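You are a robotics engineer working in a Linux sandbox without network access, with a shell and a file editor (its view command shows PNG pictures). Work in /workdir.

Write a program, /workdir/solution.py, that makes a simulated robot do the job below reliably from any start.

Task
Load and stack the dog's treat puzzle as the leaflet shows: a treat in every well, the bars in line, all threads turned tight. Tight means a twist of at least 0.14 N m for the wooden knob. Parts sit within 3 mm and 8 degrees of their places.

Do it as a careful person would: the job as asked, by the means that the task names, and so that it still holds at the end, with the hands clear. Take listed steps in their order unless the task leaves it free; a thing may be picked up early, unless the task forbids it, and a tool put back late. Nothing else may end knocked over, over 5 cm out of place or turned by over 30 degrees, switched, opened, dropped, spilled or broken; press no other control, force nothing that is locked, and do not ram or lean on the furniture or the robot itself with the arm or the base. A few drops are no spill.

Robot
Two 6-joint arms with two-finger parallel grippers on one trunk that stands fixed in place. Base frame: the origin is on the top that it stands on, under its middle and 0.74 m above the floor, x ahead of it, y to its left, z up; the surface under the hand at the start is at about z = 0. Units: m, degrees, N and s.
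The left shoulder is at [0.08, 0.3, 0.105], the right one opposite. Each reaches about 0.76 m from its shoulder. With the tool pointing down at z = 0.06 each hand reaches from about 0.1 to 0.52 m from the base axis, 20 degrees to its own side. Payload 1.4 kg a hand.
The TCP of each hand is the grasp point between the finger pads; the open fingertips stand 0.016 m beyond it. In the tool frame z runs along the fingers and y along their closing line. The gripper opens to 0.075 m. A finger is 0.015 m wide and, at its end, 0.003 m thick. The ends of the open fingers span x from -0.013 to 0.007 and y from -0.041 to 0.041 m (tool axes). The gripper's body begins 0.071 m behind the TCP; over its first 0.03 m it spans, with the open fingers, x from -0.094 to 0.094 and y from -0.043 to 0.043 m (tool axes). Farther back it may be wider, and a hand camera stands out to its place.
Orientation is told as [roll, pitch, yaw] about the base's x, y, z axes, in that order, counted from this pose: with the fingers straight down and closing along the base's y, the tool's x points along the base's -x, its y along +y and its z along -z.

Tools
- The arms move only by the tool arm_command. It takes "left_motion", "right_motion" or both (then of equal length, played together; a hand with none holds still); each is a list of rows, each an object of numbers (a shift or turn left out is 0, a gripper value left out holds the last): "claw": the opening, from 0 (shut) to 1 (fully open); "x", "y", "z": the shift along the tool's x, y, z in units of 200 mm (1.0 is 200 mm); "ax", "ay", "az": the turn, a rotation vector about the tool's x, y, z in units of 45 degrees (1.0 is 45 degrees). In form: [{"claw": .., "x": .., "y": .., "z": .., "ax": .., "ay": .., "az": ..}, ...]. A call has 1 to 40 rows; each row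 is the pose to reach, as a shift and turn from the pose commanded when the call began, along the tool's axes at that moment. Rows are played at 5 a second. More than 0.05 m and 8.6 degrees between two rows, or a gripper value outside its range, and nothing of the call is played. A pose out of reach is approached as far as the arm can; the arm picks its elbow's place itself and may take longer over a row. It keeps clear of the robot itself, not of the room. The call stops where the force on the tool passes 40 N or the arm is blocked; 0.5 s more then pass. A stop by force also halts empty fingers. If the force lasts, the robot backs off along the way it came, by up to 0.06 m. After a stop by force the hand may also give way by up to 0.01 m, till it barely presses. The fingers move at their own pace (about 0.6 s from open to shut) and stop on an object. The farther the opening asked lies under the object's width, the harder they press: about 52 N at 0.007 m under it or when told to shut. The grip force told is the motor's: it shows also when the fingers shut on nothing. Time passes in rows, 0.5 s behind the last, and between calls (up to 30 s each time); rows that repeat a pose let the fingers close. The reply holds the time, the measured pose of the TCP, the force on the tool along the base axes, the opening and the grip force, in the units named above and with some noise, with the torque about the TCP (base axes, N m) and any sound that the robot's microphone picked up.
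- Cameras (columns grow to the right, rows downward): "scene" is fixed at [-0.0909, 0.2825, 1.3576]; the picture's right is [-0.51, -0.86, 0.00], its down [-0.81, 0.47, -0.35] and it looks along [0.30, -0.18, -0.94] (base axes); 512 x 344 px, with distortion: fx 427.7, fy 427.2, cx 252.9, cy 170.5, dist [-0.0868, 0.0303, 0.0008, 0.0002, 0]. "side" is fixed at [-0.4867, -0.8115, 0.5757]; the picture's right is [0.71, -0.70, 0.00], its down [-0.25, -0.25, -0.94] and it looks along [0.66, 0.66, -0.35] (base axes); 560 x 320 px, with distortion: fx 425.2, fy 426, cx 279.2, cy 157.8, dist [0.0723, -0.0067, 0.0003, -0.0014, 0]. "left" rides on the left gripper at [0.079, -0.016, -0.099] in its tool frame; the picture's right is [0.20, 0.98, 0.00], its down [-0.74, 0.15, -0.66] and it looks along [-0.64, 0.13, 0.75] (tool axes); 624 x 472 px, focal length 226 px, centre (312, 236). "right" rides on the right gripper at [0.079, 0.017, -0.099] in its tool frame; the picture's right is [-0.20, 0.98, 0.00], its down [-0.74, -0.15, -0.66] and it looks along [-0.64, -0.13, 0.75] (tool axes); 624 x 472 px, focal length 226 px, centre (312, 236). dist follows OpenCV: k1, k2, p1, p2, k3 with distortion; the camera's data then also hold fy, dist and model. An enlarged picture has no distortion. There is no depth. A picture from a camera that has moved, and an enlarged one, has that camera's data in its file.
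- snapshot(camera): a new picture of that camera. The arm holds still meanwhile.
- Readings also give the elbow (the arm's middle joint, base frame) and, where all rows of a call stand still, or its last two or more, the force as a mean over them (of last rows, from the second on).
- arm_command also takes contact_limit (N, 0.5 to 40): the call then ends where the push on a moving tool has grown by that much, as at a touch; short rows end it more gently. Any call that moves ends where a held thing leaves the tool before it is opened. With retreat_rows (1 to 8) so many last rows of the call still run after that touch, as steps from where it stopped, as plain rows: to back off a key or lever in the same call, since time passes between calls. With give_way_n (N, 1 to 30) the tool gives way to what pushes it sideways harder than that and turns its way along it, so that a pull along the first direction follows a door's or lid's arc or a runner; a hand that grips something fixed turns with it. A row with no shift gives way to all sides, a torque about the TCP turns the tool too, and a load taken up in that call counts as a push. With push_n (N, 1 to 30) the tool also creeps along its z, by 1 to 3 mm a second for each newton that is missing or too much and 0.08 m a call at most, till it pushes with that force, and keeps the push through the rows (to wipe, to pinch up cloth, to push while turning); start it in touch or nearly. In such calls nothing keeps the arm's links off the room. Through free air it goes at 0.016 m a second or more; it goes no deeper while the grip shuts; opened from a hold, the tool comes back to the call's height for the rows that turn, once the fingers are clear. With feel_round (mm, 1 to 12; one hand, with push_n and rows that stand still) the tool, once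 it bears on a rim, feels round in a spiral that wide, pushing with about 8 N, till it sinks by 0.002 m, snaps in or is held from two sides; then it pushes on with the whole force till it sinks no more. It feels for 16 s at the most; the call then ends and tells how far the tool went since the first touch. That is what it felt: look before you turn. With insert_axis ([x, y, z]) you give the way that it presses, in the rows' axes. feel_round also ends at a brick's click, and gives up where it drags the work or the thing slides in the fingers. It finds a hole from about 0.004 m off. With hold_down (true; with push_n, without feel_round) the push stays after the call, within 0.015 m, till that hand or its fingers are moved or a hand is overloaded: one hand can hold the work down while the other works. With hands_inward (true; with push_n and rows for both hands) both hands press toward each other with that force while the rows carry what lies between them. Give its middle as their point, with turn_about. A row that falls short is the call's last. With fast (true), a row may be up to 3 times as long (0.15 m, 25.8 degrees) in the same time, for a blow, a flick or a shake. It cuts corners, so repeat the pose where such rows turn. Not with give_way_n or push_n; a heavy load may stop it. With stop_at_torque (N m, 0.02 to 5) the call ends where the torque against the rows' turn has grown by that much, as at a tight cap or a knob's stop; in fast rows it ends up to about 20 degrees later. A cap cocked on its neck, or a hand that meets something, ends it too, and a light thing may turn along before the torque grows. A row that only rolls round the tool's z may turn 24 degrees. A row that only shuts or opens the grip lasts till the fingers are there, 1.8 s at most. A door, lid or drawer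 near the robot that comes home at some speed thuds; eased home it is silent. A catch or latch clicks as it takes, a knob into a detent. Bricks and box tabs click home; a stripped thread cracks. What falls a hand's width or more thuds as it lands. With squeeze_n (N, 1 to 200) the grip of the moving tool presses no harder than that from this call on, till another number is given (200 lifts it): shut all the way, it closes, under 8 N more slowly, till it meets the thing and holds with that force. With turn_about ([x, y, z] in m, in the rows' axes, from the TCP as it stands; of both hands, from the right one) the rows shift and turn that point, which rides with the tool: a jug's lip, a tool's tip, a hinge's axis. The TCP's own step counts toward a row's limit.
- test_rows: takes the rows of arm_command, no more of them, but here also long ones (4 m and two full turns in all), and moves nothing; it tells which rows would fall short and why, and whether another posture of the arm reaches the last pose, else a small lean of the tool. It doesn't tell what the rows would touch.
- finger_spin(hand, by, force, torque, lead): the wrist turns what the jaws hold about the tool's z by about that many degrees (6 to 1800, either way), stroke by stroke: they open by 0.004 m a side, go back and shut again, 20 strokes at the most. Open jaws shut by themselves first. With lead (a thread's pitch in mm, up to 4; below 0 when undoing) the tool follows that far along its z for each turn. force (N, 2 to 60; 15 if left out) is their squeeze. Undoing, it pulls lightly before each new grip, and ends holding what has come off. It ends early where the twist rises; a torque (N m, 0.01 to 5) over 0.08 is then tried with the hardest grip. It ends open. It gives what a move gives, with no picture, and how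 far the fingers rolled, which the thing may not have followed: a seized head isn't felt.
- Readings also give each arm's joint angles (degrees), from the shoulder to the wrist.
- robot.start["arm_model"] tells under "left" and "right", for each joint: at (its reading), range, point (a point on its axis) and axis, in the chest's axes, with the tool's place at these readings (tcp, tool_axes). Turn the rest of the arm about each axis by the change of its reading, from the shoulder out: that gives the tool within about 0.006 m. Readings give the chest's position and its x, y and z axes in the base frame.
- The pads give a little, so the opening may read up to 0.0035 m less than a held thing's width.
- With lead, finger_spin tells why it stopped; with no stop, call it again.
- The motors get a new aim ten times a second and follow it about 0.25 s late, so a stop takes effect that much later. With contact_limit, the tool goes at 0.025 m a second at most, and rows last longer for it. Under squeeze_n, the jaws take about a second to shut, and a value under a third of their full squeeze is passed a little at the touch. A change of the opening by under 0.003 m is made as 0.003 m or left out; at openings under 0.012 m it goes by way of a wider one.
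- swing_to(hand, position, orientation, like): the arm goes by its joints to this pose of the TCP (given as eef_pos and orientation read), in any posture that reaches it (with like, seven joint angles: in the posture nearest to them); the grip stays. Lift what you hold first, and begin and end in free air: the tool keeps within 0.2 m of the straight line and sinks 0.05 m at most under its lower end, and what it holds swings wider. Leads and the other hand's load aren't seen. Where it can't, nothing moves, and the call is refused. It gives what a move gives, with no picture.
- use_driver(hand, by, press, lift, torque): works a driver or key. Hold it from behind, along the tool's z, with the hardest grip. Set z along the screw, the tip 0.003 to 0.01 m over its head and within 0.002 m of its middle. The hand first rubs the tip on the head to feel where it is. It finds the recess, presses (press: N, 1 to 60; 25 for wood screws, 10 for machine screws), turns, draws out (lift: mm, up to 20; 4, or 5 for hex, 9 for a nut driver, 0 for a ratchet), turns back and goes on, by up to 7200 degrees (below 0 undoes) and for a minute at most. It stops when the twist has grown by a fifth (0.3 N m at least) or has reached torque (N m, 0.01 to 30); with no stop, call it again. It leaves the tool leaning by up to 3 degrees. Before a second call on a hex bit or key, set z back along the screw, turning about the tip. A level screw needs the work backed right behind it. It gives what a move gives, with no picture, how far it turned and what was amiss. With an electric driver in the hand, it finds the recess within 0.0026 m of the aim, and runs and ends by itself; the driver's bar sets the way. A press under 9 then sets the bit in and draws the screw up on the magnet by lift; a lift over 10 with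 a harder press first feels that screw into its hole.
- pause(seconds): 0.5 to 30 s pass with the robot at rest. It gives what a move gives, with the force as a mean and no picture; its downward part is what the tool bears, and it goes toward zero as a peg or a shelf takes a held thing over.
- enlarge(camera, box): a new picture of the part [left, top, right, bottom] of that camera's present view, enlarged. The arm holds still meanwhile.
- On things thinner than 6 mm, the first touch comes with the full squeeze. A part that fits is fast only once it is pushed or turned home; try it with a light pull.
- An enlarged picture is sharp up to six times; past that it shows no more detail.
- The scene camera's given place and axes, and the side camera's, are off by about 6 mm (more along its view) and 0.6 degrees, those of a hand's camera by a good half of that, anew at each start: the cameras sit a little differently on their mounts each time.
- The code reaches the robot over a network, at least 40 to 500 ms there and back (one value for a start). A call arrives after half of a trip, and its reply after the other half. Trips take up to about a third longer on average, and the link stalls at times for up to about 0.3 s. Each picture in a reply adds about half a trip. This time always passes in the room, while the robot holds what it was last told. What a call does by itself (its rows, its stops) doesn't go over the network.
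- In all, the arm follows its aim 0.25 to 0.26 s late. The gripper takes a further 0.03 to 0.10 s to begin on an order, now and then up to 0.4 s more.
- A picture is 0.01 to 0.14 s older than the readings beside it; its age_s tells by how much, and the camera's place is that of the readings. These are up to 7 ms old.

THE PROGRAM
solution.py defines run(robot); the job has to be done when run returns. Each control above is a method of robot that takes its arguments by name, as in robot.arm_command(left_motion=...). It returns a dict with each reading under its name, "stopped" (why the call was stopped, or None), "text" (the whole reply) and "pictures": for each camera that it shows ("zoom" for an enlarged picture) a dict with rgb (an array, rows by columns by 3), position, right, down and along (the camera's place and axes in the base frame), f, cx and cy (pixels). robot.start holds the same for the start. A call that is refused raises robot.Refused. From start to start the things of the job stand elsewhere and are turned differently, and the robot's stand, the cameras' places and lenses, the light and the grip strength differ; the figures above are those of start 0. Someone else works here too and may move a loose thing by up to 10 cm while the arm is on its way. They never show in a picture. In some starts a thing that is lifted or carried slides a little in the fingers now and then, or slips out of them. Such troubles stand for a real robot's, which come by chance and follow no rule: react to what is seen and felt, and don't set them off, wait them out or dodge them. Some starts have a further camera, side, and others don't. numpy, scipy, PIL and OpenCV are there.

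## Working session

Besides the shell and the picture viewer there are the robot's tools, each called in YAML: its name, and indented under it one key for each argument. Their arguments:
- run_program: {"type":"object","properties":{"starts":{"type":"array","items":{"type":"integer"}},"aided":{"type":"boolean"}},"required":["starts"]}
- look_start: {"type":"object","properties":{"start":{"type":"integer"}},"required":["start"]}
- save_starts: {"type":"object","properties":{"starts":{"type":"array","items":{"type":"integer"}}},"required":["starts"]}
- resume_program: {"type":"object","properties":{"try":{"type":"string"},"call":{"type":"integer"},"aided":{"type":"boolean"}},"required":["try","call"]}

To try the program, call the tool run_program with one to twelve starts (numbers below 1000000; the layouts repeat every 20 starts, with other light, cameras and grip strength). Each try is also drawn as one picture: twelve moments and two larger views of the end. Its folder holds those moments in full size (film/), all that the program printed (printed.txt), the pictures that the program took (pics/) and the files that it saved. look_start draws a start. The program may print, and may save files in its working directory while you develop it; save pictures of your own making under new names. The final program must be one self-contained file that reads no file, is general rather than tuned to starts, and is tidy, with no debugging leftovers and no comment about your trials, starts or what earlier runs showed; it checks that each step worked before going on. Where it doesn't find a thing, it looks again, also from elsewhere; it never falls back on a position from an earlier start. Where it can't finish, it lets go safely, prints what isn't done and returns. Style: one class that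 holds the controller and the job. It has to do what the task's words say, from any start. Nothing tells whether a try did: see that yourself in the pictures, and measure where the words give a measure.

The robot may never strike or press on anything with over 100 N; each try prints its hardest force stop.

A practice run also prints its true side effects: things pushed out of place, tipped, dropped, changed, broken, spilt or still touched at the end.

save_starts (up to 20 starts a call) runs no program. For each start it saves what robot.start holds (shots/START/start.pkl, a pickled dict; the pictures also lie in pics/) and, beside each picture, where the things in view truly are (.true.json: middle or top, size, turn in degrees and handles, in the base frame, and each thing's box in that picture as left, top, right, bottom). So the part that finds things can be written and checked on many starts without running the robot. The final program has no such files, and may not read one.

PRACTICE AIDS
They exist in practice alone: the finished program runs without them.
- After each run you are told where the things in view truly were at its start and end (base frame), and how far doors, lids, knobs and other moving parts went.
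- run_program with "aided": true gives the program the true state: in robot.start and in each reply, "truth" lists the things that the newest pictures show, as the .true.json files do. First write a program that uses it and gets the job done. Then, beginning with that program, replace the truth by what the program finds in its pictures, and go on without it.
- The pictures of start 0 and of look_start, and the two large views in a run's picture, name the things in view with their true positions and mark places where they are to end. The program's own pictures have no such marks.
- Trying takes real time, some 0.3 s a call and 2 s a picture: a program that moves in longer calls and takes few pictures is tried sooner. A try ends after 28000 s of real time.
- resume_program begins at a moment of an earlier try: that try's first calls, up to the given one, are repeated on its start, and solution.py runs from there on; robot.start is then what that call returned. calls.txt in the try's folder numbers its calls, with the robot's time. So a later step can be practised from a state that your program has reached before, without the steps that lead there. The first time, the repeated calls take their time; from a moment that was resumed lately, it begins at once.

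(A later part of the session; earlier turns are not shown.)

```bash
cd /workdir && sed -n 520,1010p solution.py
```

```text
        """Moves the tool along a straight line."""
        here = self.pose(hand)
        step = inverse(here) @ pose
        shares = np.linspace(0, 1, 9)[:, None]
        waypoints = self.joints_for(hand, here @ frame(shares * step[:3, 3], shares * rotvec_of(step)))
        return self.follow(hand, self.eased(hand, waypoints, speed), **options)

    def settle(self, hand, pose, tolerance=0.001):
        """Corrects the tool's pose in free air. The large joints move in jerks, so the wrist does the last bit."""
        arm = self.arms[hand]
        for _ in range(5):
            places = self.tool_at(hand, arm.joints + 1e-5 * np.eye(7, 6))[:, :3, 3]
            miss, step = pose[:3, 3] - places[6], self.joints_for(hand, pose) - arm.joints
            if abs(miss[2]) > 1.5 * tolerance or np.abs(step).max() > np.radians(1.5):
                step[np.abs(step) < min(np.radians(0.2), 0.7 * np.abs(step[1:3]).max())] = 0
            elif np.linalg.norm(miss[:2]) > tolerance:
                step = np.r_[0, 0, 0, np.linalg.solve((places[3:5] - places[6])[:, :2].T / 1e-5, miss[:2]), 0]
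            else:
                break
            if np.linalg.norm(miss) > 0.012 or not self.follow(hand, arm.joints[None] + step):
                break

    def set_grip(self, hand, opening, **options):
        row = {"claw": float(np.clip(opening / FULL_OPENING, 0, 1))}
        self.take_reading(self.robot.arm_command(**{hand + "_motion": [row] * 4}, **options))
        if self.reply["stopped"]:
            self.lose_command(hand)

    @staticmethod
    def hand_points(opening):
        """Points on the surface of the fingers, the gripper's body and the camera, in the tool frame."""
        cuts = np.array([np.interp(np.linspace(0, 6, 16), np.arange(7), column) for column in FINGER_CUTS.T]).T
        fingers = [(x, side * (opening / 2 + y), z) for z, back, front, thickness in cuts for side in (1, -1)
                   for x in np.linspace(back, front, 2 + int((front - back) / 0.012)) for y in (0, thickness)]
        body = [(x, y, -0.06) for x in np.linspace(-0.094, 0.007, 9) for y in np.linspace(-0.045, 0.045, 9)]
        camera = [(0.087 + x, y, -0.109 + z) for x, z in ((0.02, 0), (0.01, 0.01), (0, 0.02), (-0.01, 0.01), (-0.02, 0),
                                                          (-0.04, -0.008), (-0.06, -0.008))
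                  for y in np.linspace(-0.032, 0.032, 5)]
        return np.array(fingers + body + camera)

    def clearance(self, poses, points, ignored=()):
        """For each tool pose, how far points that ride with the tool stay from everything else."""
        points = apply(poses, points)
        x, y, z = np.moveaxis(points, -1, 0)
        leaflet = 0.9 * (self.leaflet_foot - x) + 0.4 * z
        trunk = np.hypot(x, y) - 0.05
        things = self.distance_to(self.present(ignored), points)
        return np.min([z, leaflet, trunk, things], axis=(0, -1))

    def halted(self, hand):
        return RuntimeError(f"the {hand} arm didn't finish its move ({self.reply['stopped'] or 'out of reach'})")

    def travel(self, hand, goal, opening=None, roughly=False):
        """Goes to joint angles, or roughly there, by the lowest way that keeps the hand and its load clear."""
        arm, held = self.arms[hand], self.held_by(hand)
        points = self.hand_points(max(self.opening(hand), opening or 0))
        if held:
            load = np.vstack([self.corners(held), self.corners(held) * [1, 0.3, 1]])
            points = np.vstack([points, apply(inverse(self.pose(hand)) @ self.pose(held), load)])
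        ends = self.tool_at(hand, np.array([arm.joints, goal]))
        at_ends = self.clearance(ends, points, [held])
        routes = []
        for height in np.arange(0.14 if "base" in self.missing else 0.05, 0.2, 0.015):
            raised = self.joints_for(hand, up(np.maximum(height - ends[:, 2, 3], 0)) @ ends)
            raised = np.clip(raised, arm.limits[0] + 0.03, arm.limits[1] - 0.03)
            waypoints = np.vstack([np.linspace(a, b, 6) for a, b in zip([arm.joints, *raised], [*raised, goal])])
            poses = self.tool_at(hand, self.eased(hand, waypoints, 0.05))
            from_ends = np.linalg.norm(poses[:, None, :2, 3] - ends[:, :2, 3], axis=-1)
            wanted = np.minimum(0.016, (at_ends - 0.002 + 0.2 * from_ends).min(axis=1))
            routes.append(((self.clearance(poses, points, [held]) - wanted).min(), waypoints))
            if routes[-1][0] > 0:
                break
        waypoints = max(routes, key=lambda route: route[0])[1]
        arrived = self.follow(hand, self.eased(hand, waypoints, 0.12 if held else 0.17), opening)
        if self.reply["stopped"] or not (arrived or roughly):
            raise self.halted(hand)

    def park(self, hand):
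        """Folds the arm to its own side, out of the scene camera's view of the things."""
        arm = self.arms[hand]
        goal = np.radians([95 * arm.signs[0] * np.sign(arm.foot[1]), -5, 100, 82, 90, 0])
        if np.abs(goal - arm.joints).max() > 0.1:
            self.travel(hand, goal)

    # ---- Measuring in pictures ----

    def stated_camera(self, camera):
        picture = self.robot.start["pictures"][camera]
        return frame(picture["position"], rotvec_of(np.transpose([picture[k] for k in ("right", "down", "along")])))

    def camera_pose(self, camera, state=None):
        state = self.state if state is None else state
        error = state[..., self.slots[camera + " mount"]]
        carrier = self.pose(camera if camera in HANDS else None, state)
        return carrier @ self.mounts[camera] @ frame(error[..., :3], error[..., 3:])

    def view(self, camera, points, margin):
        """A new picture, enlarged so that it shows the points and a margin around them."""
        whole = self.robot.start["pictures"][camera]
        local = apply(inverse(self.camera_pose(camera)), np.array(points, float))
        local[:, 2] = np.maximum(local[:, 2], 0.03)
        local = np.vstack([local + [margin, margin, 0], local - [margin, margin, 0]])
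        lens = np.array([[whole["f"], 0, whole["cx"]], [0, whole["f"], whole["cy"]], [0, 0, 1.0]])
        spots = cv2.projectPoints(local, np.zeros(3), np.zeros(3), lens, np.array(whole.get("dist", [0] * 5), float))[0]
        size = np.array(whole["rgb"].shape[1::-1])
        spots = np.clip(spots[:, 0], 0, size)
        half = size / 2 * max((np.ptp(spots, axis=0) / size).max(), 1 / 3 if camera in HANDS else 1 / 6)
        middle = np.clip((spots.min(axis=0) + spots.max(axis=0)) / 2, half, size - half)
        box = np.rint(np.r_[middle - half, middle + half]).astype(int).tolist()
        picture = self.robot.enlarge(camera=camera, box=box)["pictures"]["zoom"]
        rgb = cv2.GaussianBlur(np.asarray(picture["rgb"], np.float32), (0, 0), 0.8)
        return SimpleNamespace(camera=camera, pose=self.camera_pose(camera), rgb=rgb, logs=np.log(rgb + 5),
                               size=np.array(rgb.shape[1::-1]), focal=picture["f"],
                               centre=np.array([picture["cx"], picture["cy"]]) - 0.5)

    @staticmethod
    def pixels(view, points):
        """Projects points given in the camera's frame."""
        return view.centre + view.focal * points[..., :2] / np.maximum(points[..., 2:], 1e-3)

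    @staticmethod
    def sample(image, pixels):
        return cv2.remap(image, pixels.astype(np.float32), None, cv2.INTER_CUBIC, borderMode=cv2.BORDER_REPLICATE)

    def open_to_view(self, view, points):
        """Which points lie inside the picture and not behind the camera's own hand."""
        free = np.zeros(view.size[::-1], np.uint8)
        free[4:-4, 4:-4] = 1
        into_camera = inverse(self.camera_pose(view.camera))
        if view.camera in HANDS:
            half = self.opening(view.camera) / 2
            lumps = [[(x, side * (half + y), z) for z, back, front, thickness in FINGER_CUTS[i:i + 2]
                      for x in (back, front) for y in (0, thickness)] for i in range(6) for side in (1, -1)]
            lumps.append([(x, y, z) for x in (-0.094, 0.007) for y in (-0.05, 0.05) for z in (-0.055, -0.12)])
            for lump in lumps:
                corners = self.pixels(view, apply(into_camera @ self.pose(view.camera), np.array(lump)))
                cv2.fillConvexPoly(free, cv2.convexHull(np.rint(corners).astype(np.int32)), 0)
            free = cv2.erode(free, np.ones((5, 5), np.uint8))
        column, row = np.clip(np.rint(self.pixels(view, apply(into_camera, points))), 0, view.size - 1).astype(int).T
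        return free[row, column] > 0

    def visible_edges(self, view, name):
        """Points and tangents, in their own frame, of the edges of a thing or of a hand's fingers."""
        if name in HANDS:
            rows = [[a + share * (b - a) + [0, self.opening(name) / 2, 0], unit(b - a)]
                    for a, b in FINGER_EDGES for share in np.linspace(0, 1, 2 + int(np.linalg.norm(b - a) / 0.002))]
            return np.vstack([rows, np.multiply(rows, [1, -1, 1])])
        pose, eye = self.pose(name), self.camera_pose(view.camera)[:3, 3]
        edges = edge_points(self.form(name), apply(inverse(pose), eye)[0])
        edges = edges[self.open_to_view(view, apply(pose, edges[:, 0]))]
        probes = apply(pose, edges[:, 0] + 0.0003 * edges[:, 2])[:, None]
        reach = np.append(np.arange(0, 0.01, 0.001), np.arange(0.01, 0.28, 0.003))[:, None]
        seen = self.distance_to({name, *self.present()}, probes + reach * unit(eye - probes)).min(axis=1) > 0
        if self.form(name).fillet:
            seen &= self.distance_to([name], probes - reach[:20] * unit(eye - probes)).min(axis=1) > 0
        return edges[seen, :2]

    def project_edges(self, view, name, edges, state):
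        """Pixels and normals of the edge points, and how the pixels change with the state."""
        states = self.nudged(state)
        relative = inverse(self.camera_pose(view.camera, states)) @ self.pose(name, states)
        places = self.pixels(view, apply(relative, edges[:, 0]))
        ahead = self.pixels(view, apply(relative[-1], edges[:, 0] + 1e-4 * edges[:, 1]))
        normals = unit(ahead - places[-1])[:, ::-1] * [1, -1]
        return places[-1], normals, np.moveaxis(places[:-1] - places[-1], 0, -1) / NUDGE

    @staticmethod
    def edge_maps(rgb):
        """How clearly each pixel lies on an edge, for eight directions of the edge's normal."""
        logs = np.log(np.maximum(rgb, 0) + 15)
        across, down = (cv2.Sobel(logs, cv2.CV_32F, *order) / 8 for order in ((1, 0), (0, 1)))
        slopes = np.array([np.linalg.norm(np.cos(a) * across + np.sin(a) * down, axis=2)
                           for a in np.arange(8) * np.pi / 8], np.float32)
        return np.maximum(slopes - np.roll(slopes, 4, axis=0), 0) / (slopes + 0.04)

    def rough_fit(self, view, name, edges):
        """The state, among those that the belief allows, that best lays the model over the picture's edges."""
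        places, normals, slopes = self.project_edges(view, name, edges, self.state)
        values, vectors = np.linalg.eigh(self.covariance)
        root = vectors * np.sqrt(np.maximum(values, 0))
        _, sizes, modes = np.linalg.svd(slopes.reshape(-1, len(root)) @ root, full_matrices=False)
        sizes = sizes / np.sqrt(len(places))
        if sizes[0] < 1:
            return self.state
        modes, sizes = root @ modes[sizes > 0.4].T, sizes[sizes > 0.4]
        chosen = self.random.permutation(len(places))[:160]
        places, shifts = places[chosen], slopes[chosen] @ modes
        bins = np.rint(np.arctan2(normals[chosen, 1], normals[chosen, 0]) * 8 / np.pi).astype(int) % 8
        maps = self.edge_maps(view.rgb)
        draws = 1.2 * self.random.standard_normal((6000, len(sizes)))
        for blur in (4, 3, 2, 1.5, 1, 0.7):
            blurred = np.array([cv2.GaussianBlur(layer, (0, 0), blur) for layer in maps])
            spots = np.clip(np.rint(places[..., None] + shifts @ draws.T), 0, view.size[:, None] - 1).astype(int)
            scores = blurred[bins[:, None], spots[:, 1], spots[:, 0]].mean(axis=0)
            best = draws[np.argsort(-scores * np.exp(-0.004 * np.sum(draws ** 2, axis=1)))[:40]]
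            scatter = self.random.standard_normal((2400, len(sizes))) * np.minimum(0.5, 0.6 * blur / sizes)
            draws = np.vstack([best, np.repeat(best, 60, axis=0) + scatter])
        return self.state + modes @ best[0]

    def nearest_edges(self, view, places, normals, reach):
        """How far along each normal the picture's edge lies, and whether there is one."""
        steps = np.arange(-reach - 1, reach + 1.01, 0.25)
        lines = places[:, None] + steps[:, None] * normals[:, None]
        sideways = normals[:, None, ::-1] * [1, -1]
        colours = sum(self.sample(view.rgb, lines + side * sideways) for side in (-1, 0, 1)) / 3
        slopes = np.linalg.norm(colours[:, 4:] - colours[:, :-4], axis=2) / (colours.mean(axis=(1, 2))[:, None] + 15)
        middle, steps = slopes[:, 1:-1], steps[3:-3]
        peaks = (middle >= slopes[:, :-2]) & (middle >= slopes[:, 2:]) & (middle > 0.03)
        best = np.argmax(peaks * middle * np.exp(-0.5 * (steps / reach) ** 2), axis=1)
        return steps[best], peaks.any(axis=1)

    def fit(self, view, name):
        """One filter update: the share of the thing's edges that was found, the new state and its covariance."""
        before = self.state
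        edges = self.visible_edges(view, name)
        if len(edges) > 20:
            self.state = self.rough_fit(view, name, edges)
            edges = self.visible_edges(view, name)
        state, self.state = self.state, before
        if len(edges) <= 20:
            return 0, before, self.covariance
        scale = view.focal / (inverse(self.camera_pose(view.camera)) @ self.pose(name))[2, 3]
        noise = np.hypot(0.4, 0.00018 * scale)
        # A tray's flared wall has no sharp edge.
        trust = min(1, (3 if "tray" in name else 30) / len(edges)) / noise ** 2
        for reach in noise * np.array([8, 6, 4, 4, 4]):
            places, normals, slopes = self.project_edges(view, name, edges, state)
            gaps, found = self.nearest_edges(view, places, normals, reach)
            slopes = np.einsum("pi,pis->ps", normals, slopes)
            wanted, misses = gaps + slopes @ (state - before), gaps / 2
            for _ in range(3):
                weights = found * trust / (1 + (3 * misses / reach) ** 2) ** 2
                information = slopes.T @ (weights[:, None] * slopes)
                covariance = np.linalg.solve(np.eye(len(state)) + self.covariance @ information, self.covariance)
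                state = before + covariance @ slopes.T @ (weights * wanted)
                misses = wanted - slopes @ (state - before)
        gaps, found = self.nearest_edges(view, *self.project_edges(view, name, edges, state)[:2], 8 * noise)
        found &= np.abs(gaps) < (6 if "tray" in name else 2.3) * noise
        # A bar's long sides still match when it has slid along itself, so the edges across it count half.
< truncated lines 240-243 >
...hare=0.52):
        """Updates the belief from a picture if enough of the thing's edges are found in it."""
        share, state, covariance = self.fit(view, name)
        recognised = share > (0.7 if name in BARS else least_share)
        if recognised:
            self.state, self.covariance = state, covariance
        return recognised

    def view_of(self, camera, names, margin=0.012):
        return self.view(camera, np.vstack([apply(self.pose(name), self.corners(name)) for name in names]), margin)

    def look(self, camera, names, margin=0.012, also=()):
        """Takes a picture of the things and measures them; returns those that were recognised."""
        view = self.view_of(camera, names, margin)
        return [name for name in [*names, *also] if self.measure(view, name)]

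    # ---- Finding things ----

    def plan_view(self, view, height, cell):
        """Redraws a picture as a map of one level: the cells' places, their colours and which of them it shows."""
        xs, ys = (np.arange(*span, cell) for span in WORKSPACE)
        grid = np.stack(np.broadcast_arrays(xs, ys[:, None], height), axis=-1)
        seen = self.open_to_view(view, grid.reshape(-1, 3)).reshape(grid.shape[:2])
        part = np.ix_(seen.any(axis=1), seen.any(axis=0))
        pixels = self.pixels(view, apply(inverse(self.camera_pose(view.camera)), grid[part]))
        return grid[part], self.sample(view.logs, pixels), seen[part]

    @staticmethod
    def template(form, pose, eye, cell, half):
        """A kernel that rewards edges along a shape's outline and counts edges on its top against it."""
        edges = edge_points(form, eye @ pose[:3, :3])
        edges = edges[np.abs(edges[:, 0, 2] - form.rim) < 0.001 + 3 * form.fillet]
        kernel = np.zeros((2 * half + 1, 2 * half + 1, 3), np.float32)
        if form.small:
            edges = edges[sight_gap(form, edges[:, 0], eye @ pose[:3, :3]) > -0.0002]
            steps = np.arange(-half, half + 1) * cell
            cells = np.stack(np.broadcast_arrays(steps, steps[:, None], form.rim), axis=-1)
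            top = shape_distance(form, (cells + (form.height - form.rim) * eye / eye[2]) @ pose[:3, :3]) < 1e-5
            kernel[top, 2] = -0.3 / top.sum()
        points, tangents, _ = np.moveaxis(edges @ pose[:3, :3].T, 1, 0)
        points -= np.outer(points[:, 2] - form.rim, eye / eye[2])
        tangents = unit(tangents - np.outer(tangents[:, 2], eye / eye[2]))
        columns, rows = np.rint(points[:, :2].T / cell).astype(int) + half
        ways = -(tangents[:, 0] + 1j * tangents[:, 1]) ** 2 / len(points)
        np.add.at(kernel[..., :2], (rows, columns), np.c_[ways.real, ways.imag])
        return kernel

    def appearance(self, view, form, pose):
        """The colour of a shape's top at a pose, and how evenly it differs from what surrounds it."""
        relative = inverse(self.camera_pose(view.camera)) @ pose
        eye = inverse(relative)[:3, 3]
        edges = edge_points(form, eye)
        around = edges[:, 0] + (0.002 if form.small else 0.005) * edges[:, 2]
        rings = (1, 0.75, 0.5) if form is SHAPES["treat tray"] else (1,)
        top = np.vstack([share * footprint(form) for share in rings]) + [0, 0, form.height]
        top, around = (self.sample(view.logs, self.pixels(view, apply(relative, points))[None])[0]
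                       for points in (top, around[sight_gap(form, around, eye) > 0.001]))
        usual = np.median(top, axis=0)
        colour = min(COLOURS, key=lambda colour: np.linalg.norm(np.diff(usual) + COLOURS[colour]))
        likeness = [np.exp(-np.sum((logs - usual) ** 2, axis=1) / spread ** 2).mean()
                    for logs, spread in ((top, 0.3), (around, 0.2))]
        return colour, likeness[0] - likeness[1]

    def sightings(self, view, kind):
        """The places where a picture seems to show a kind of thing."""
        form = SHAPES[kind]
        cell, step = (0.0008, 10) if form.small else (0.002, 2)
        grid, logs, seen = self.plan_view(view, form.rim, cell)
        slopes = (cv2.Sobel(logs, cv2.CV_32F, 1, 0) + 1j * cv2.Sobel(logs, cv2.CV_32F, 0, 1)) / 8
        ways, energy = np.sum(slopes ** 2, axis=2), np.sum(np.abs(slopes) ** 2, axis=2)
        field = np.dstack([ways.real, ways.imag, energy]) * (seen / (energy + 0.045 ** 2))[..., None]
        half = int(np.hypot(*form.solids[0][2:4]) / cell) + 24
        field = np.pad(field.astype(np.float32), ((half, half), (half, half), (0, 0)))
        eye = self.camera_pose(view.camera)[:3, 3] - grid[seen].mean(axis=0)
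        turns = turn("z", np.radians(np.arange(0, 360 / len(form.symmetries), step)))
        scores = [cv2.matchTemplate(field, self.template(form, pose, eye, cell, half), cv2.TM_CCORR) for pose in turns]
        scores, best_turns = np.max(scores, axis=0) * seen, np.argmax(scores, axis=0)
        found = []
        for _ in range(10):
            best = np.unravel_index(scores.argmax(), scores.shape)
            pose = frame(grid[best] * [1, 1, 0]) @ turns[best_turns[best]]
            colour, contrast = self.appearance(view, form, pose)
            found.append(SimpleNamespace(
                view=view, kind=kind, colour=colour, score=scores[best] + 0.4 * contrast, place=grid[best],
                pose=inverse(self.camera_pose(view.camera)) @ pose @ up(form.rim)))
            scores[np.linalg.norm(grid - grid[best], axis=-1) < 0.02] = -1
        return sorted(found, key=lambda sighting: -sighting.score)

    def ground(self, points, ignored):
        """The height of the highest large thing, or of the table, under points."""
        heights = np.arange(0.001, KNOB_SEAT.height + 1e-4, 0.001)
        names = [name for name in self.present([ignored]) if name in LARGE]
        probes = points[..., None, :] * [1, 1, 0] + np.outer(heights - 0.001, [0, 0, 1])
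        return np.max((self.distance_to(names, probes) < -1e-4) * heights, axis=-1)

    def resting(self, name, pose):
        """Sets a level pose down on what lies under it, or beside an edge that it barely overlaps."""
        points = footprint(self.form(name))
        shifts = frame([(x, y, 0) for x in (0, -0.003, 0.003) for y in (0, -0.003, 0.003)])
        ground = min(self.ground(apply(shifts @ pose, points), name), key=np.sum)
        along, across, height = linprog([0, 0, 1], -points - [0, 0, 1], -ground, bounds=(-1, 1)).x
        return frame([*pose[:2, 3], height], [0, 0, heading(pose)]) @ frame(rotvec=np.arctan([across, -along, 0]))

    def enter(self, name, sighting):
        """Believes a thing to be where it was sighted, unless that is ruled out."""
        self.kinds[name] = sighting.kind
        form, view = self.form(name), sighting.view
        camera = view.pose if view.camera in HANDS else self.camera_pose(view.camera)
        seen = camera @ sighting.pose
        ray = camera[:3, 3] - seen[:3, 3]
        level = frame((seen[:3, 3] + ray * (form.rim - seen[2, 3]) / ray[2]) * [1, 1, 0], [0, 0, heading(seen)])
        if name in self.things:
            level = min(level @ form.symmetries, key=lambda pose: abs(heading(inverse(self.pose(name)) @ pose)))
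        pose = level
        for _ in range(0 if name in FURNISHINGS else 3):
            pose = self.resting(name, frame(ray * pose[2, 3] / ray[2]) @ level)
        taken = [self.pose(other) for other in self.present(FURNISHINGS) if self.form(other).small == form.small]
        if name == "knob" and "base" in self.things:
            taken += [self.seat_pose(seat) for seat in SEATS[:2]]
        if (pose[0, 3] > self.leaflet_foot or any(np.linalg.norm((other - pose)[:3, 3]) < 0.015 for other in taken)
                or name in FURNISHINGS and self.ground(pose[None, :3, 3], name) > 0):
            return False
        tilt = 0.1 + min(np.degrees(lean(pose)), 8)
        self.believe(name, pose, [100, 100, 0.2 + tilt / 2], [tilt, tilt, 8 if form.small else 2])
        # The place is known only relative to the camera, whose own error it shares.
        slopes = self.project_edges(view, name, np.array([[[0, 0, form.rim], [1, 0, 0]]]), self.state)[2][0]
        self.observe(slopes, np.zeros(2), 0.002 * view.focal / np.linalg.norm(ray))
        return True

    def postures(self, name):
        """The kinds to look for: a small thing that went missing may have toppled."""
        kind = SORTS[name][0]
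        return [kind, "toppled " + kind] if name in self.things and name not in LARGE else [kind]

    def search(self, view, names):
        """Enters the missing things that a picture shows clearly; returns the doubtful sightings."""
        wanted = {name: self.postures(name) for name in names if name in self.missing}
        found = [sighting for kind in set().union(*wanted.values()) for sighting in self.sightings(view, kind)
                 if sighting.score >= 0.45]
        doubtful = []
        for name, kinds in wanted.items():
            for sighting in found:
                if name not in self.missing or sighting.kind not in kinds or sighting.colour != SORTS[name][1]:
                    continue
                if len(kinds) > 1 or sighting.score < (0.85 if name in LARGE else 0.75):
                    doubtful.append((name, sighting))
                elif self.enter(name, sighting):
                    self.missing.remove(name)
                    self.measure(self.view_of(view.camera, [name]) if name in LARGE else view, name)
        return doubtful

    def likelihood(self, name, sighting):
        """Rates a sighting by its looks and by how near it is to where the thing was last seen."""
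        return sighting.score - np.linalg.norm((sighting.place - self.last_seen.get(name, sighting.place))[:2])

    def check_sightings(self, doubtful):
        """Takes a close look at the likeliest of the doubtful sightings; at each place the best fitting one counts."""
        in_vain = 0
        for name, sighting in sorted(doubtful, key=lambda entry: -self.likelihood(*entry)):
            if in_vain < 5 and name in self.missing and self.enter(name, sighting):
                view = self.view_from_above(self.nearer_hand(self.pose(name)), [name], 0.025)
                rivals = [rival for other, rival in doubtful
                          if other == name and np.linalg.norm((rival.pose - sighting.pose)[:3, 3]) < 0.015]
                self.enter(name, max(rivals, key=lambda rival: self.enter(name, rival) and self.fit(view, name)[0]))
                if self.measure(view, name, least_share=0.58):
                    self.missing.remove(name)
                else:
                    in_vain += 1

    def patches(self):
        """The middles of the patches of the table, nearest first to where the missing things should be."""
        rest = [np.array([x, y, 0]) for x in (0.22, 0.42) for y in (-0.4, -0.2, 0, 0.2, 0.4)]
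        while rest and self.missing:
            places = [place for name, place in self.last_seen.items() if name in self.missing]
            places += [self.pose(name)[:3, 3] for name in self.present() if name == "treat tray"]
            if places:
                rest.sort(key=lambda middle: np.linalg.norm(middle - places[0]))
            yield rest.pop(0)

    def find_leaflet(self, view):
        """The leaflet's foot is where a wide stretch of pale paper begins."""
        grid, logs, seen = self.plan_view(view, 0, 0.004)
        behind = grid[..., 0] > max((self.pose(name)[0, 3] for name in self.present()), default=np.inf)
        paper = seen & behind & (np.linalg.norm(np.diff(logs) + COLOURS["grey"], axis=2) < 0.2)
        wide = np.sum(paper & (self.distance_to(self.present(), grid) > 0.01), axis=0) * 0.004 > 0.2
        self.leaflet_foot = grid[0, wide, 0].min(initial=np.inf)

    def survey(self):
        """Checks that the large things stand where they did, and finds whatever is missing."""
        for hand in HANDS:
            self.park(hand)
        for name in LARGE:
            if name not in self.missing and not self.things[name].parent:
                self.doubt(name, [2, 2, 0], [0, 0, 1])
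                if not self.look("scene", [name]):
                    for other in self.present(self.seated.values()):
                        if other == name or self.distance_to([name], self.pose(other)[None, :3, 3]) < 0.003:
                            self.miss(other)
        overview = self.view("scene", [(x, y, 0) for x in WORKSPACE[0] for y in WORKSPACE[1] * 0.92], 0)
        doubtful = self.search(overview, LARGE)
        self.find_leaflet(overview)
        for middle in self.patches():
            corners = [middle + (x, y, 0) for x in (-0.1, 0.1) for y in (-0.1, 0.1)]
            doubtful += self.search(self.view("scene", corners, 0.02), SORTS)
        if not self.calibrated and "base" not in self.missing:
            self.calibrate()
            self.find_leaflet(overview)
        self.check_sightings(doubtful)
        for middle in self.patches():
            hand = self.nearer_hand(frame(middle))
            self.hover(hand, middle, FAR_VIEW)
            self.check_sightings(self.search(self.view(hand, [middle], 0.13), SORTS))

    # ---- Planning ----

    def seat_pose(self, seat):
        return self.pose(seat.support) @ frame([seat.along, 0, seat.height])

    def misfit(self, name, goal):
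        """How far a thing is from a pose: sideways, in height, and in degrees of turn."""
        offset = inverse(goal) @ self.pose(name)
        turned = np.abs(heading(offset @ self.form(name).symmetries)).min()
        return np.linalg.norm(offset[:2, 3]), offset[2, 3], np.degrees(turned)

    def in_seat(self, name, seat):
        sideways, height, _ = self.misfit(name, self.seat_pose(seat))
        level = self.upright(name) and lean(self.pose(name)) < 0.15
        return level and sideways < 0.007 and height < (0.011 if name == "knob" else 0.003)

    @staticmethod
    def drop_of(seat):
        """From how high above its seat a part is lowered."""
        return WELL_DEPTH + 0.01 if seat.along else POST_TOP + 0.006 - seat.height

    def nearer_hand(self, pose):
        return min(HANDS, key=lambda hand: self.stretch(hand, pose))

    def reach(self, hand, poses, rise):
        """Rates tool poses and the way down to them: below 0 they can't be taken, at 1 they leave room to spare."""
        room = np.min([self.joint_room(hand, self.joints_for(hand, up(h) @ poses)) for h in (0, rise)], axis=0)
        return np.minimum(np.minimum((room - 1.5) / 5, (0.58 - self.stretch(hand, poses)) / 0.15), 1)

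    def space(self, poses, opening, rise, name):
        """Rates in the same way the room that the open hand has beside the thing that it goes for."""
        way = up(np.linspace(0, rise, 5)) @ poses[..., None, :, :]
        return np.minimum((self.clearance(way, self.hand_points(opening), [name]).min(axis=-1) - 0.0005) / 0.003, 1)

    def holds(self, name, pose, drop=None):
        """Rates every way to take a thing at a pose or, given a drop, to set it down there."""
```

```bash
cd /workdir && sed -n 1010,1510p solution.py
```

```text
        """Rates every way to take a thing at a pose or, given a drop, to set it down there."""
        rise, holds = drop or HOVER[SORTS[name][0]], []
        for grip in GRIPS[self.kinds[name]][:1 if drop else None]:
            grasps = (self.form(name).symmetries @ turn("z", np.radians(grip.turn)) @ frame([grip.shift, 0, grip.tip])
                      @ turn("y", -np.radians(grip.tilts))[:, None] @ DOWN @ frame(-FINGERTIP))
            # Nothing else may get between the fingers.
            between = FINGERTIP - [0, 0, 0.002] + np.outer(np.linspace(-1, 1, 25), [0, grip.width / 2 + 0.0005, 0])
            plays = [(0.0025, 0.0025)] if drop else grip.plays
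            grasps = np.array([grasps @ frame([0, (one - other) / 2, 0]) for one, other in plays])
            spaces = []
            for play, tools in zip(plays, pose @ grasps):
                gap = between * [1, 1 + sum(play) / grip.width, 1]
                blocked = 0 if drop else self.clearance(tools, gap, [name]) < -0.001
                spaces.append(np.minimum(self.space(tools, grip.width + sum(play), rise, name) - blocked,
                                         1 if drop else np.interp(min(play), (0.0005, 0.004, 0.0075), (0, 0.9, 1))))
            for hand in HANDS:
                eases = np.minimum(spaces, self.reach(hand, pose @ grasps[0], rise)) + 0.05 * (np.array(spaces) - 1)
                eases -= 0.02 * np.abs(self.joints_for(hand, pose @ grasps[0])[..., 5])
                for i, tilt in enumerate(grip.tilts):
                    play, side = np.unravel_index(eases[:, i].argmax(), eases[:, i].shape)
                    key = (name, hand, grip, tilt)
                    holds.append(Hold(eases[play, i, side] - 0.02 * i - 0.2 * self.attempts[key],
                                      key, hand, grasps[play, i, side], grip.width + sum(plays[play])))
        return holds

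    def choose_hold(self, name, seat):
        """The best way to get a part to its seat: a rating, the hold to take it with, and perhaps one to change to."""
        takings = self.holds(name, self.pose(name))
        if not self.upright(name):
            return max(((hold.ease, hold, None) for hold in takings), key=lambda plan: plan[0])
        settings = self.holds(name, self.seat_pose(seat), self.drop_of(seat))
        second = max(settings, key=lambda hold: hold.ease)
        plans = []
        for hold, setting in zip(takings, settings):
            plans.append((min(hold.ease, setting.ease) + 0.05 * (hold.ease + setting.ease), hold, None))
        for hold in takings:
            plans.append((min(hold.ease, second.ease, 0.45) - 0.25 + 0.05 * (hold.ease + second.ease), hold, second))
        return max(plans, key=lambda plan: plan[0])

    def free_spot(self, name, holds):
        """A pose on the table or in a tray, clear of everything, that suits each of the holds."""
        form, cell = self.form(name), 0.005
        xs, ys = (np.arange(*span, cell) for span in WORKSPACE)
        grid = np.stack(np.broadcast_arrays(xs[:, None], ys, 0.009), axis=-1)
        free = self.distance_to(self.present([name]), grid) > 0.003
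        room = cell * distance_transform_edt(np.pad(free & (grid[..., 0] < self.leaflet_foot), 1))[1:-1, 1:-1]
        places = grid[::4, ::4][(room[::4, ::4] > 0.04) & (np.abs(grid[::4, ::4, 1]) < 0.35)]
        places[:, 2] = self.ground(places, name)
        turns = turn("z", np.radians(np.arange(0, 360 / len(form.symmetries), 20)))
        poses = (frame(places)[:, None] @ turns).reshape(-1, 4, 4)
        cells = np.rint((apply(poses, footprint(form))[..., :2] - WORKSPACE[:, 0]) / cell).astype(int)
        room = room[tuple(np.clip(cells, 0, np.array(room.shape) - 1).T)].min(axis=0)
        ratings = np.minimum((room - 0.015) / 0.025, 1)
        for hold in holds:
            tools = poses[:, None] @ form.symmetries @ hold.grasp
            eases = np.minimum(self.reach(hold.hand, tools, 0.04), ratings[:, None])
            likely = eases >= 0.6 * eases.max()
            eases[likely] = np.minimum(eases[likely], self.clearance(
                up(0.01) @ tools[likely], self.hand_points(hold.opening)[::3], [name]) / 0.012)
            ratings = eases.max(axis=1)
        return poses[np.argmax(ratings - 0.5 * np.linalg.norm(poses[:, :3, 3] - self.pose(name)[:3, 3], axis=1))]

    def beside(self, hand, pose):
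        """Joint angles a little to the side of a pose, from where the camera sees past the held part."""
        step = -np.sign(self.mounts[hand][1, 3]) * (self.opening(hand) + 0.003) * pose[:3, 1]
        poses = frame(turn("z", np.radians([0, 45, -45, 180, 135, -135]))[:, :3, :3] @ step) @ pose
        joints = self.joints_for(hand, poses)
        clear = self.clearance(poses, self.hand_points(self.opening(hand)), [self.held_by(hand)])
        return joints[np.argmax(np.minimum(np.minimum(self.joint_room(hand, joints) / 2, clear / 0.005), 1))]

    def vantage(self, hand, point, distances):
        """Joint angles from which the hand's camera looks down on a point as steeply as there is room for."""
        offset = point - self.arms[hand].foot
        leans = np.radians(np.arange(0, 45, 5))[:, None, None]
        rays = np.sin(leans + 0.45) * [-1, 0, 0] + np.cos(leans + 0.45) * [0, 0, 1]
        poses = (frame(point, [0, 0, np.arctan2(offset[1], offset[0])])
                 @ frame(rays * np.array(distances)[:, None], leans * [0, -1, 0])
                 @ DOWN @ frame(-self.mounts[hand][:3, 3])).reshape(-1, 4, 4)
        joints = self.joints_for(hand, poses)
        clear = self.clearance(self.tool_at(hand, joints), self.hand_points(FULL_OPENING))
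        best = np.argmax(np.minimum(np.minimum(self.joint_room(hand, joints) / 4, clear / 0.02), 1))
        return joints[best] if clear[best] > 0.003 else self.arms[hand].joints

    # ---- Handling things ----

    def use(self, hand):
        """Gets the other arm out of the way."""
        self.park(HANDS[hand == "left"])

    def hover(self, hand, point, distances):
        self.use(hand)
        self.travel(hand, self.vantage(hand, point, distances), FULL_OPENING, roughly=True)

    def view_from_above(self, hand, names, margin):
        self.hover(hand, self.pose(names[0])[:3, 3], FAR_VIEW if names[0] in LARGE else NEAR_VIEW)
        return self.view_of(hand, names, margin)

    def look_from_above(self, hand, names, margin=0.012):
        """Takes the hand's camera over the first of the things; returns those that it recognises."""
        view = self.view_from_above(hand, names, margin)
        return [name for name in names if self.measure(view, name)]

    def lose(self, name):
        self.miss(name)
        raise RuntimeError(f"the {name} isn't where it should be")

    def move(self, hand, pose, speed=0.06):
        if not self.straight(hand, pose, speed):
            raise self.halted(hand)

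    def gripping(self, hand):
        """Whether the fingers are closed on the thing that they should hold."""
        return self.opening(hand) > GRIPS[SORTS[self.held_by(hand)][0]][0].width * 0.55

    def check_grip(self, hand):
        if not self.gripping(hand):
            raise RuntimeError(f"the {self.held_by(hand)} isn't in the fingers")

    def approach(self, name, hold):
        """Brings the open hand over a thing and measures it there; tells whether the hold still suits."""
        hand, height = hold.hand, HOVER[SORTS[name][0]]
        self.use(hand)
        expected = self.pose(name) @ hold.grasp
        space = self.space(expected, hold.opening, height, name)
        self.travel(hand, self.joints_for(hand, up(height) @ expected), hold.opening)
        self.doubt(name, [2, 2, 0], [0, 0, 3])
        beside = apply(up(0.03) @ self.pose(name), footprint(self.form(name)))
        trays = [tray for tray in self.present() if "tray" in tray and self.distance_to([tray], beside).min() < 0.027]
        if name not in self.look(hand, [name], 0.02, also=trays) and not self.look_from_above(hand, [name], 0.02):
            self.lose(name)
        target = self.pose(name) @ hold.grasp
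        offset = inverse(self.pose(hand)) @ up(height) @ target
        return (np.linalg.norm(offset[:3, 3]) < 0.01 and abs(heading(offset)) < 0.2
                and self.space(target, hold.opening, height, name) > space - 0.2)

    def take(self, name, hold):
        """Lowers the open hand around a thing and grips it."""
        hand, kind = hold.hand, SORTS[name][0]
        target = self.pose(name) @ hold.grasp
        above = up(HOVER[kind] - 0.01) @ target
        if np.linalg.norm((self.pose(hand) - above)[:3, 3]) > 0.025 or self.opening(hand) > hold.opening + 0.004:
            self.travel(hand, self.joints_for(hand, up(0.01) @ above), hold.opening)
        self.move(hand, above)
        self.settle(hand, above, 0.0015)
        self.move(hand, target, 0.035)
        self.settle(hand, target, 0.0012)
        if np.linalg.norm((self.pose(hand) - target)[:3, 3]) > 0.004:
            raise RuntimeError(f"the fingers don't get down around the {name}")
        closing, offset = self.pose(hand)[:3, 1], (self.pose(hand) - self.pose(name))[:3, 3]
        facing = heading(hold.grasp @ DOWN) if self.kinds[name] == "knob" else 0
        self.arms[hand].source = source = self.pose(name) @ turn("z", facing)
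        self.believe(name, frame(closing * (offset @ closing)) @ source, [1, 0.4, 0.7], [2, 2, 1.5], hand)
        self.set_grip(hand, 0, squeeze_n=SQUEEZE[kind])
        self.check_grip(hand)

    def pick(self, name, seat):
        """Takes a part up for its seat; returns the hold and the one to change to, if any."""
        for _ in range(3):
            rating, hold, second = self.choose_hold(name, seat)
            if rating < -1.5:
                self.miss(name)
                raise RuntimeError(f"no hold suits the {name}")
            self.attempts[hold.key] += 0.5
            if self.approach(name, hold):
                break
        self.attempts[hold.key] += 0.5
        self.take(name, hold)
        self.move(hold.hand, up(0.025) @ self.pose(hold.hand))
        self.check_grip(hold.hand)
        return hold, second

    def carrying(self, hand, goal):
        """The tool's pose that puts the held thing at a goal."""
        return goal @ inverse(self.pose(self.held_by(hand))) @ self.pose(hand)

    def easiest_side(self, hand, goal, drop):
        """The symmetry by which the held thing is best turned at a goal."""
        name = self.held_by(hand)
        sides = self.form(name).symmetries
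        tools = self.carrying(hand, goal @ sides)
        eases = np.minimum(self.reach(hand, tools, drop), self.space(tools, self.opening(hand), drop, name) + 0.3)
        return sides[np.argmax(eases - 0.02 * np.abs(self.joints_for(hand, tools)[:, 5]))]

    def sink(self, hand, goal, tries=1):
        """Lowers the held thing to a goal, aiming a little differently each time it catches; tells if it got there."""
        height = 0
        for count in range(tries):
            aim = self.carrying(hand, goal @ turn("z", 2.4 * count) @ frame([0.0005 * np.sqrt(count), 0, 0])
                                @ turn("z", -2.4 * count))
            if count:
                self.move(hand, up(height + 0.004) @ aim)
                self.settle(hand, up(height + 0.004) @ aim, 0.0008)
            self.straight(hand, up(-0.0025) @ aim, 0.02, touching=True)
            self.check_grip(hand)
            height = self.misfit(self.held_by(hand), goal)[1]
            if height < 0.003:
                return True
        return False

    def release(self, hand, goal, support, rise):
        """Lets go of a thing that has come down at a goal, and draws the hand up."""
        name = self.held_by(hand)
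        offset = inverse(goal) @ self.pose(name)
        self.set_grip(hand, max(self.opening(hand) + (0.006 if "treat" in name else 0.016), 0.023))
        resting = goal @ frame(offset[:3, 3] * [1, 1, 0], [0, 0, heading(offset)])
        self.believe(name, resting, [1, 1, 0.3], [0.3, 0.3, 3], support)
        self.arms[hand].load[:] = 0
        self.move(hand, up(rise) @ self.pose(hand))

    def put_down(self, hand, goal):
        """Sets the held thing down in the open."""
        if self.misfit(self.held_by(hand), goal)[0] > 0.008:
            self.travel(hand, self.joints_for(hand, self.carrying(hand, up(0.025) @ goal)))
            self.settle(hand, self.carrying(hand, up(0.023) @ goal), 0.0015)
        self.sink(hand, goal)
        self.release(hand, goal, None, 0.03)

    def sight_in(self, hand):
        """Measures how the part sits in the fingers and where the puzzle stands under it."""
        name = self.held_by(hand)
        self.check_grip(hand)
        self.doubt(name, [1, 0.1, 1], [0.5, 2, 0.5])
        if not self.look(hand, [name]):
            self.doubt(name, [5, 0.3, 3], [1, 10, 1])
            if not self.look(hand, [name], 0.02):
                raise RuntimeError(f"the {name} has shifted in the fingers")
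        self.doubt("base", [0.5, 0.5, 0], [0, 0, 0.3])
        stack = [other for other in self.seated.values() if other in LARGE]
        if not self.look(hand, ["base"] + stack[-1:]):
            raise RuntimeError("the puzzle isn't where it was")

    def touch_down(self, hand, goal, drop):
        """Stands the held knob on the cover beside the post, which tells exactly how deep it sits in the fingers."""
        spots = frame(np.outer([0.035, -0.035], self.pose("base")[:3, 0])) @ goal
        spot = max(spots, key=lambda spot: self.reach(hand, self.carrying(hand, spot), drop))
        self.move(hand, self.carrying(hand, up(drop) @ spot))
        self.sink(hand, up(-0.004) @ spot)
        states = self.nudged(self.state)
        heights = (inverse(self.pose("base", states)) @ self.pose("knob", states))[:, 2, 3]
        self.observe((heights[None, :-1] - heights[-1]) / NUDGE, [KNOB_SEAT.height - heights[-1]], 0.0002)
        self.move(hand, self.carrying(hand, up(drop) @ spot))

    def insert(self, hand, goal, seat):
        """Lowers the held part past a well's rim, or past the post's tip and shoulder; tells if it went in."""
        if seat.along:
            if not self.sink(hand, up(0.0065) @ goal):
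                return False
            for _ in range(3):
                self.settle(hand, self.carrying(hand, up(0.003) @ goal), 0.0008)
                self.sink(hand, goal)
                if self.misfit(self.held_by(hand), goal)[0] < 0.0011:
                    break
            return True
        if seat.part == "knob":
            return self.sink(hand, up(THREAD_LENGTH) @ goal, 6)
        past_tip, past_shoulder = up(POST_TOP - seat.height - np.array([0.005, 0.018])) @ goal
        return self.sink(hand, past_tip, 2) and self.sink(hand, past_shoulder, 4) and self.sink(hand, goal)

    def place(self, hand, seat):
        """Carries the held part over its seat, measures both there, and lowers it."""
        name, drop = self.held_by(hand), self.drop_of(seat)
        side = self.easiest_side(hand, self.seat_pose(seat), drop)

        def goal(height):
            return up(height) @ self.seat_pose(seat) @ side

        for _ in range(3):
            self.travel(hand, self.beside(hand, self.carrying(hand, goal(drop + 0.004))))
            self.sight_in(hand)
            if name == "knob":
                self.touch_down(hand, goal(0), drop)
            self.move(hand, self.carrying(hand, goal(drop)))
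            self.settle(hand, self.carrying(hand, goal(drop - 0.001)))
            if self.insert(hand, goal(0), seat):
                self.attempts.clear()
                self.release(hand, goal(THREAD_LENGTH if name == "knob" else 0), seat.support, drop)
                return
            self.move(hand, self.carrying(hand, goal(drop + 0.004)), 0.03)
        raise RuntimeError(f"the {name} doesn't go down into its place")

    def set_aside(self, name, holds):
        """Sets a thing down from the first of the holds, where they all suit."""
        spot = self.free_spot(name, holds)
        self.put_down(holds[0].hand, spot @ self.easiest_side(holds[0].hand, spot, 0.03))

    def set_upright(self, name, seat):
        """Takes a toppled part up and sets it down tipped so far that it falls onto its underside."""
        hold = self.pick(name, seat)[0]
        middle = self.pose(name) @ up(self.form(name).rim) @ turn("x", np.sign(hold.grasp[1, 2]) * RIGHTING_TURN)
        self.kinds[name] = SORTS[name][0]
        self.believe(name, middle @ up(-self.form(name).rim - 0.003), [1, 1, 1], [1, 1, 1], hold.hand)
        self.set_aside(name, [hold._replace(grasp=inverse(self.pose(name)) @ self.pose(hold.hand))])
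        self.doubt(name, [4, 4, 0], [0, 0, 10])

    def bring(self, name, seat):
        """Takes a part to its seat, setting it down on the way if the hold has to change; returns the last hand."""
        if not self.upright(name):
            self.set_upright(name, seat)
        hold, second = self.pick(name, seat)
        for _ in range(2):
            if second:
                self.set_aside(name, [hold, second])
                hold, second = self.pick(name, seat)
        self.place(hold.hand, seat)
        return hold.hand

    def straighten(self, name, seat):
        """Turns a bar on the post into line; returns the hand."""
        hold = max(self.holds(name, self.pose(name), HOVER["bar"]), key=lambda hold: hold.ease)._replace(opening=0.072)
        self.approach(name, hold)
        self.take(name, hold)
        goals = self.seat_pose(seat) @ self.form(name).symmetries
        goal = goals[np.abs(heading(inverse(goals) @ self.pose(name))).argmin()]
        self.sink(hold.hand, goal)
        self.release(hold.hand, goal, seat.support, 0.03)
        return hold.hand

    def inspect(self, hand, name, seat):
        """Looks at a part in its seat; returns the share of the allowed misfit that it takes up."""
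        names = [name, seat.support]
        if name not in self.look_from_above(hand, names):
            self.doubt(name, [2.5, 2.5, 2], [10, 10, 15])
            if name not in self.look(hand, names):
                self.lose(name)
        if not self.in_seat(name, seat):
            raise RuntimeError(f"the {name} isn't in its place")
        sideways, _, turned = self.misfit(name, self.seat_pose(seat))
        return 0 if name == "knob" else max(sideways / ALLOWED_SHIFT, turned / ALLOWED_TURN)

    def knob_hold(self):
        """The hand and the most nearly upright tool pose with which the wrist can spin the knob."""
        centre, options = self.seat_pose(KNOB_SEAT)[:3, 3] + [0, 0, 0.026], []
        for hand in HANDS:
            offset = centre - self.arms[hand].foot
            tilts = np.arange(-20, 21.0)
            poses = frame(centre, [0, 0, np.arctan2(offset[1], offset[0])]) @ turn("y", -np.radians(tilts)) @ DOWN
            joints = self.joints_for(hand, poses[:, None] @ turn("z", np.linspace(-1, 1, 9) * HALF_STROKE))
            ratings = np.minimum(self.joint_room(hand, joints).min(axis=1) - 1.5, 0) * 5 - np.abs(tilts)
            options.append((ratings.max() - self.stretch(hand, poses[0]), hand, poses[ratings.argmax()]))
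        return max(options, key=lambda option: option[0])[1:]

    def roll(self, hand, pose, first, last, **options):
        """Rolls the tool about its own axis; a rising angle turns the knob clockwise."""
        waypoints = self.joints_for(hand, pose @ turn("z", np.linspace(first, last, 20)))
        return self.follow(hand, self.eased(hand, waypoints, 0.1), **options)

    def twist(self, hand):
        """The torque against the tool's roll."""
        return -np.dot(self.reply[hand + "_torque"], self.forward(hand, self.arms[hand].joints)[:3, 2])

    def tighten(self, hand, pose):
        """Turns the knob in small steps with a firm grip; returns the twist that it took, less the wrist's friction."""
        self.roll(hand, pose, -0.6, -0.5)
        idle, twist = max(self.twist(hand), 0), 0
        self.set_grip(hand, 0, squeeze_n=SQUEEZE["knob"])
        for angle in -0.5 + np.radians(np.arange(3, 55, 3)):
            self.follow(hand, self.joints_for(hand, pose @ turn("z", [angle] * 3)), touching=True)
            twist = max(twist, self.twist(hand) - idle)
            if twist > FINAL_TWIST:
                break
        self.set_grip(hand, 0.05)
        return twist

    def screw_down(self):
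        """Spins the knob down stroke by stroke and turns it tight; returns the hand and the twist reached."""
        hand, pose = self.knob_hold()

        def roll_to(angle):
            if not self.roll(hand, pose, heading(inverse(pose) @ self.pose(hand)), angle):
                raise RuntimeError(f"the {hand} hand was stopped at the knob")

        self.doubt("base", [1, 1, 0], [0, 0, 1])
        if "knob" not in self.look_from_above(hand, ["knob", "base"]):
            raise RuntimeError("the puzzle isn't where it was")
        hand, pose = self.knob_hold()
        arm = self.arms[hand]
        above = np.clip(self.joints_for(hand, up(0.04) @ pose), arm.limits[0] + 0.03, arm.limits[1] - 0.03)
        self.use(hand)
        self.travel(hand, above, 0.055)
        self.follow(hand, self.eased(hand, np.array([above, self.joints_for(hand, pose)]), 0.04))
        self.settle(hand, pose)
        twist = 0
        for _ in range(20):
            roll_to(-HALF_STROKE)
            self.set_grip(hand, 0, squeeze_n=12)
            if self.opening(hand) < 0.028:
                break
            free = self.roll(hand, up(-0.003) @ pose, -HALF_STROKE, HALF_STROKE, touching=True, stop_at_torque=0.15)
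            self.set_grip(hand, 0.05)
            if not free:
                roll_to(-0.6)
                twist = self.tighten(hand, pose)
                if twist > LEAST_TWIST:
                    break
        self.set_grip(hand, 0.055)
        roll_to(0)
        self.follow(hand, self.eased(hand, np.array([arm.joints, above]), 0.04))
        return hand, twist

    def finish(self):
        """Screws the knob on, and checks that it went down and that the cover stayed in line."""
        hand, twist = self.screw_down()
        self.believe("knob", up(THREAD_LENGTH / 2) @ self.seat_pose(KNOB_SEAT), [0.3, 0.3, 4], [0.5, 0.5, 1], "base")
        self.doubt("red bar", [0.5, 0.5, 0], [0, 0, 5])
        if "knob" not in self.look_from_above(hand, ["knob", "base", "red bar"]):
            del self.seated[KNOB_SEAT]
            self.lose("knob")
        if twist < LEAST_TWIST or self.misfit("knob", self.seat_pose(KNOB_SEAT))[1] > THREAD_LENGTH / 2:
            raise RuntimeError("the knob doesn't screw down")
        if self.misfit("red bar", self.seat_pose(COVER_SEAT))[2] > 0.8 * ALLOWED_TURN:
            del self.seated[COVER_SEAT]
            raise RuntimeError("the red bar has turned out of line")
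        self.tight = True

    # ---- The job ----

    def calibrate(self):
        """Finds where each hand and its camera truly are, from the fingers and from things seen in the survey."""
        if "base" in self.missing:
            raise RuntimeError("the base can't be found")
        for hand in HANDS:
            names = [name for name in self.present() if name in (*BARS, "treat tray")
                     and self.nearer_hand(self.pose(name)) == hand]
            found = self.look_from_above(hand, ["base"], 0.05)
            self.measure(self.view(hand, apply(self.pose(hand), self.visible_edges(None, hand)[:, 0]), 0.01), hand)
            if not found or names and not self.look_from_above(hand, names, 0.03):
                self.forget_all()
                raise RuntimeError(f"the {hand} hand's camera doesn't see what the scene camera saw")
        self.calibrated = True

    def true_up(self, hand, name, seat):
        """Checks a part in its seat, and sets it again while it is off."""
        for tolerated in (0.66, 0.8):
            if self.inspect(hand, name, seat) < tolerated:
                return
            hand = self.straighten(name, seat) if name in BARS else self.bring(name, seat)
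        if self.inspect(hand, name, seat) > 0.9:
            raise RuntimeError(f"the {name} doesn't sit right")

    def fill(self, seat):
        """Gets a fitting part into a seat; one that already lies at the seat comes first."""
        names = [name for name in self.present(self.seated.values()) if name.startswith(seat.part)]
        if not names or "base" in self.missing:
            raise RuntimeError(f"the {'base' if names else seat.part} can't be found")
        names = [name for name in names if self.misfit(name, self.seat_pose(seat))[0] < 0.04] or names
        name = max(names, key=lambda name: self.choose_hold(name, seat)[0])
        if self.in_seat(name, seat):
            self.believe(name, self.pose(name), [1, 1, 0.3], [0.3, 0.3, 3], seat.support)
            hand = self.nearer_hand(self.pose(name))
        else:
            hand = self.bring(name, seat)
        self.true_up(hand, name, seat)
        self.seated[seat] = name
        for lower, bar in self.seated.items():
            if bar == seat.support and self.misfit(bar, self.seat_pose(lower))[2] > 0.66 * ALLOWED_TURN:
                self.true_up(hand, bar, lower)

    def let_go(self):
        """Puts back what a hand still holds, and notes what has slipped out."""
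        for hand, arm in self.arms.items():
            name = self.held_by(hand)
            if name and self.gripping(hand):
                self.put_down(hand, arm.source)
            elif name:
                self.believe(name, self.pose(name), [1, 1, 1], [1, 1, 1])
                self.miss(name)
                self.set_grip(hand, self.opening(hand) + 0.01)
            if self.clearance(self.pose(hand), self.hand_points(self.opening(hand))) < 0.012:
                self.straight(hand, up(0.03) @ self.pose(hand))

    def work(self):
        self.let_go()
        self.survey()
        if not self.calibrated:
            self.calibrate()
        for seat in SEATS:
            if seat not in self.seated:
                self.fill(seat)
        self.finish()

    def run(self):
        """Works until the job is done or one step has failed too often; either way the hands end empty and clear."""
        troubles, setbacks = (RuntimeError, ValueError, self.robot.Refused), Counter()
        while not self.tight and setbacks[len(self.seated)] < MOST_SETBACKS:
            try:
                self.work()
            except troubles as trouble:
                print(f"Setback: {trouble}")
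                setbacks[len(self.seated)] += 1
        with suppress(*troubles):
            self.let_go()
        for hand in HANDS:
            with suppress(*troubles):
                self.park(hand)
        undone = [f"placing a {seat.part}" for seat in SEATS if seat not in self.seated] + ["tightening the knob"]
        print("The puzzle is loaded, in line and tight." if self.tight else f"Not done: {', '.join(undone)}.")


def run(robot):
    TreatPuzzleJob(robot).run()
```

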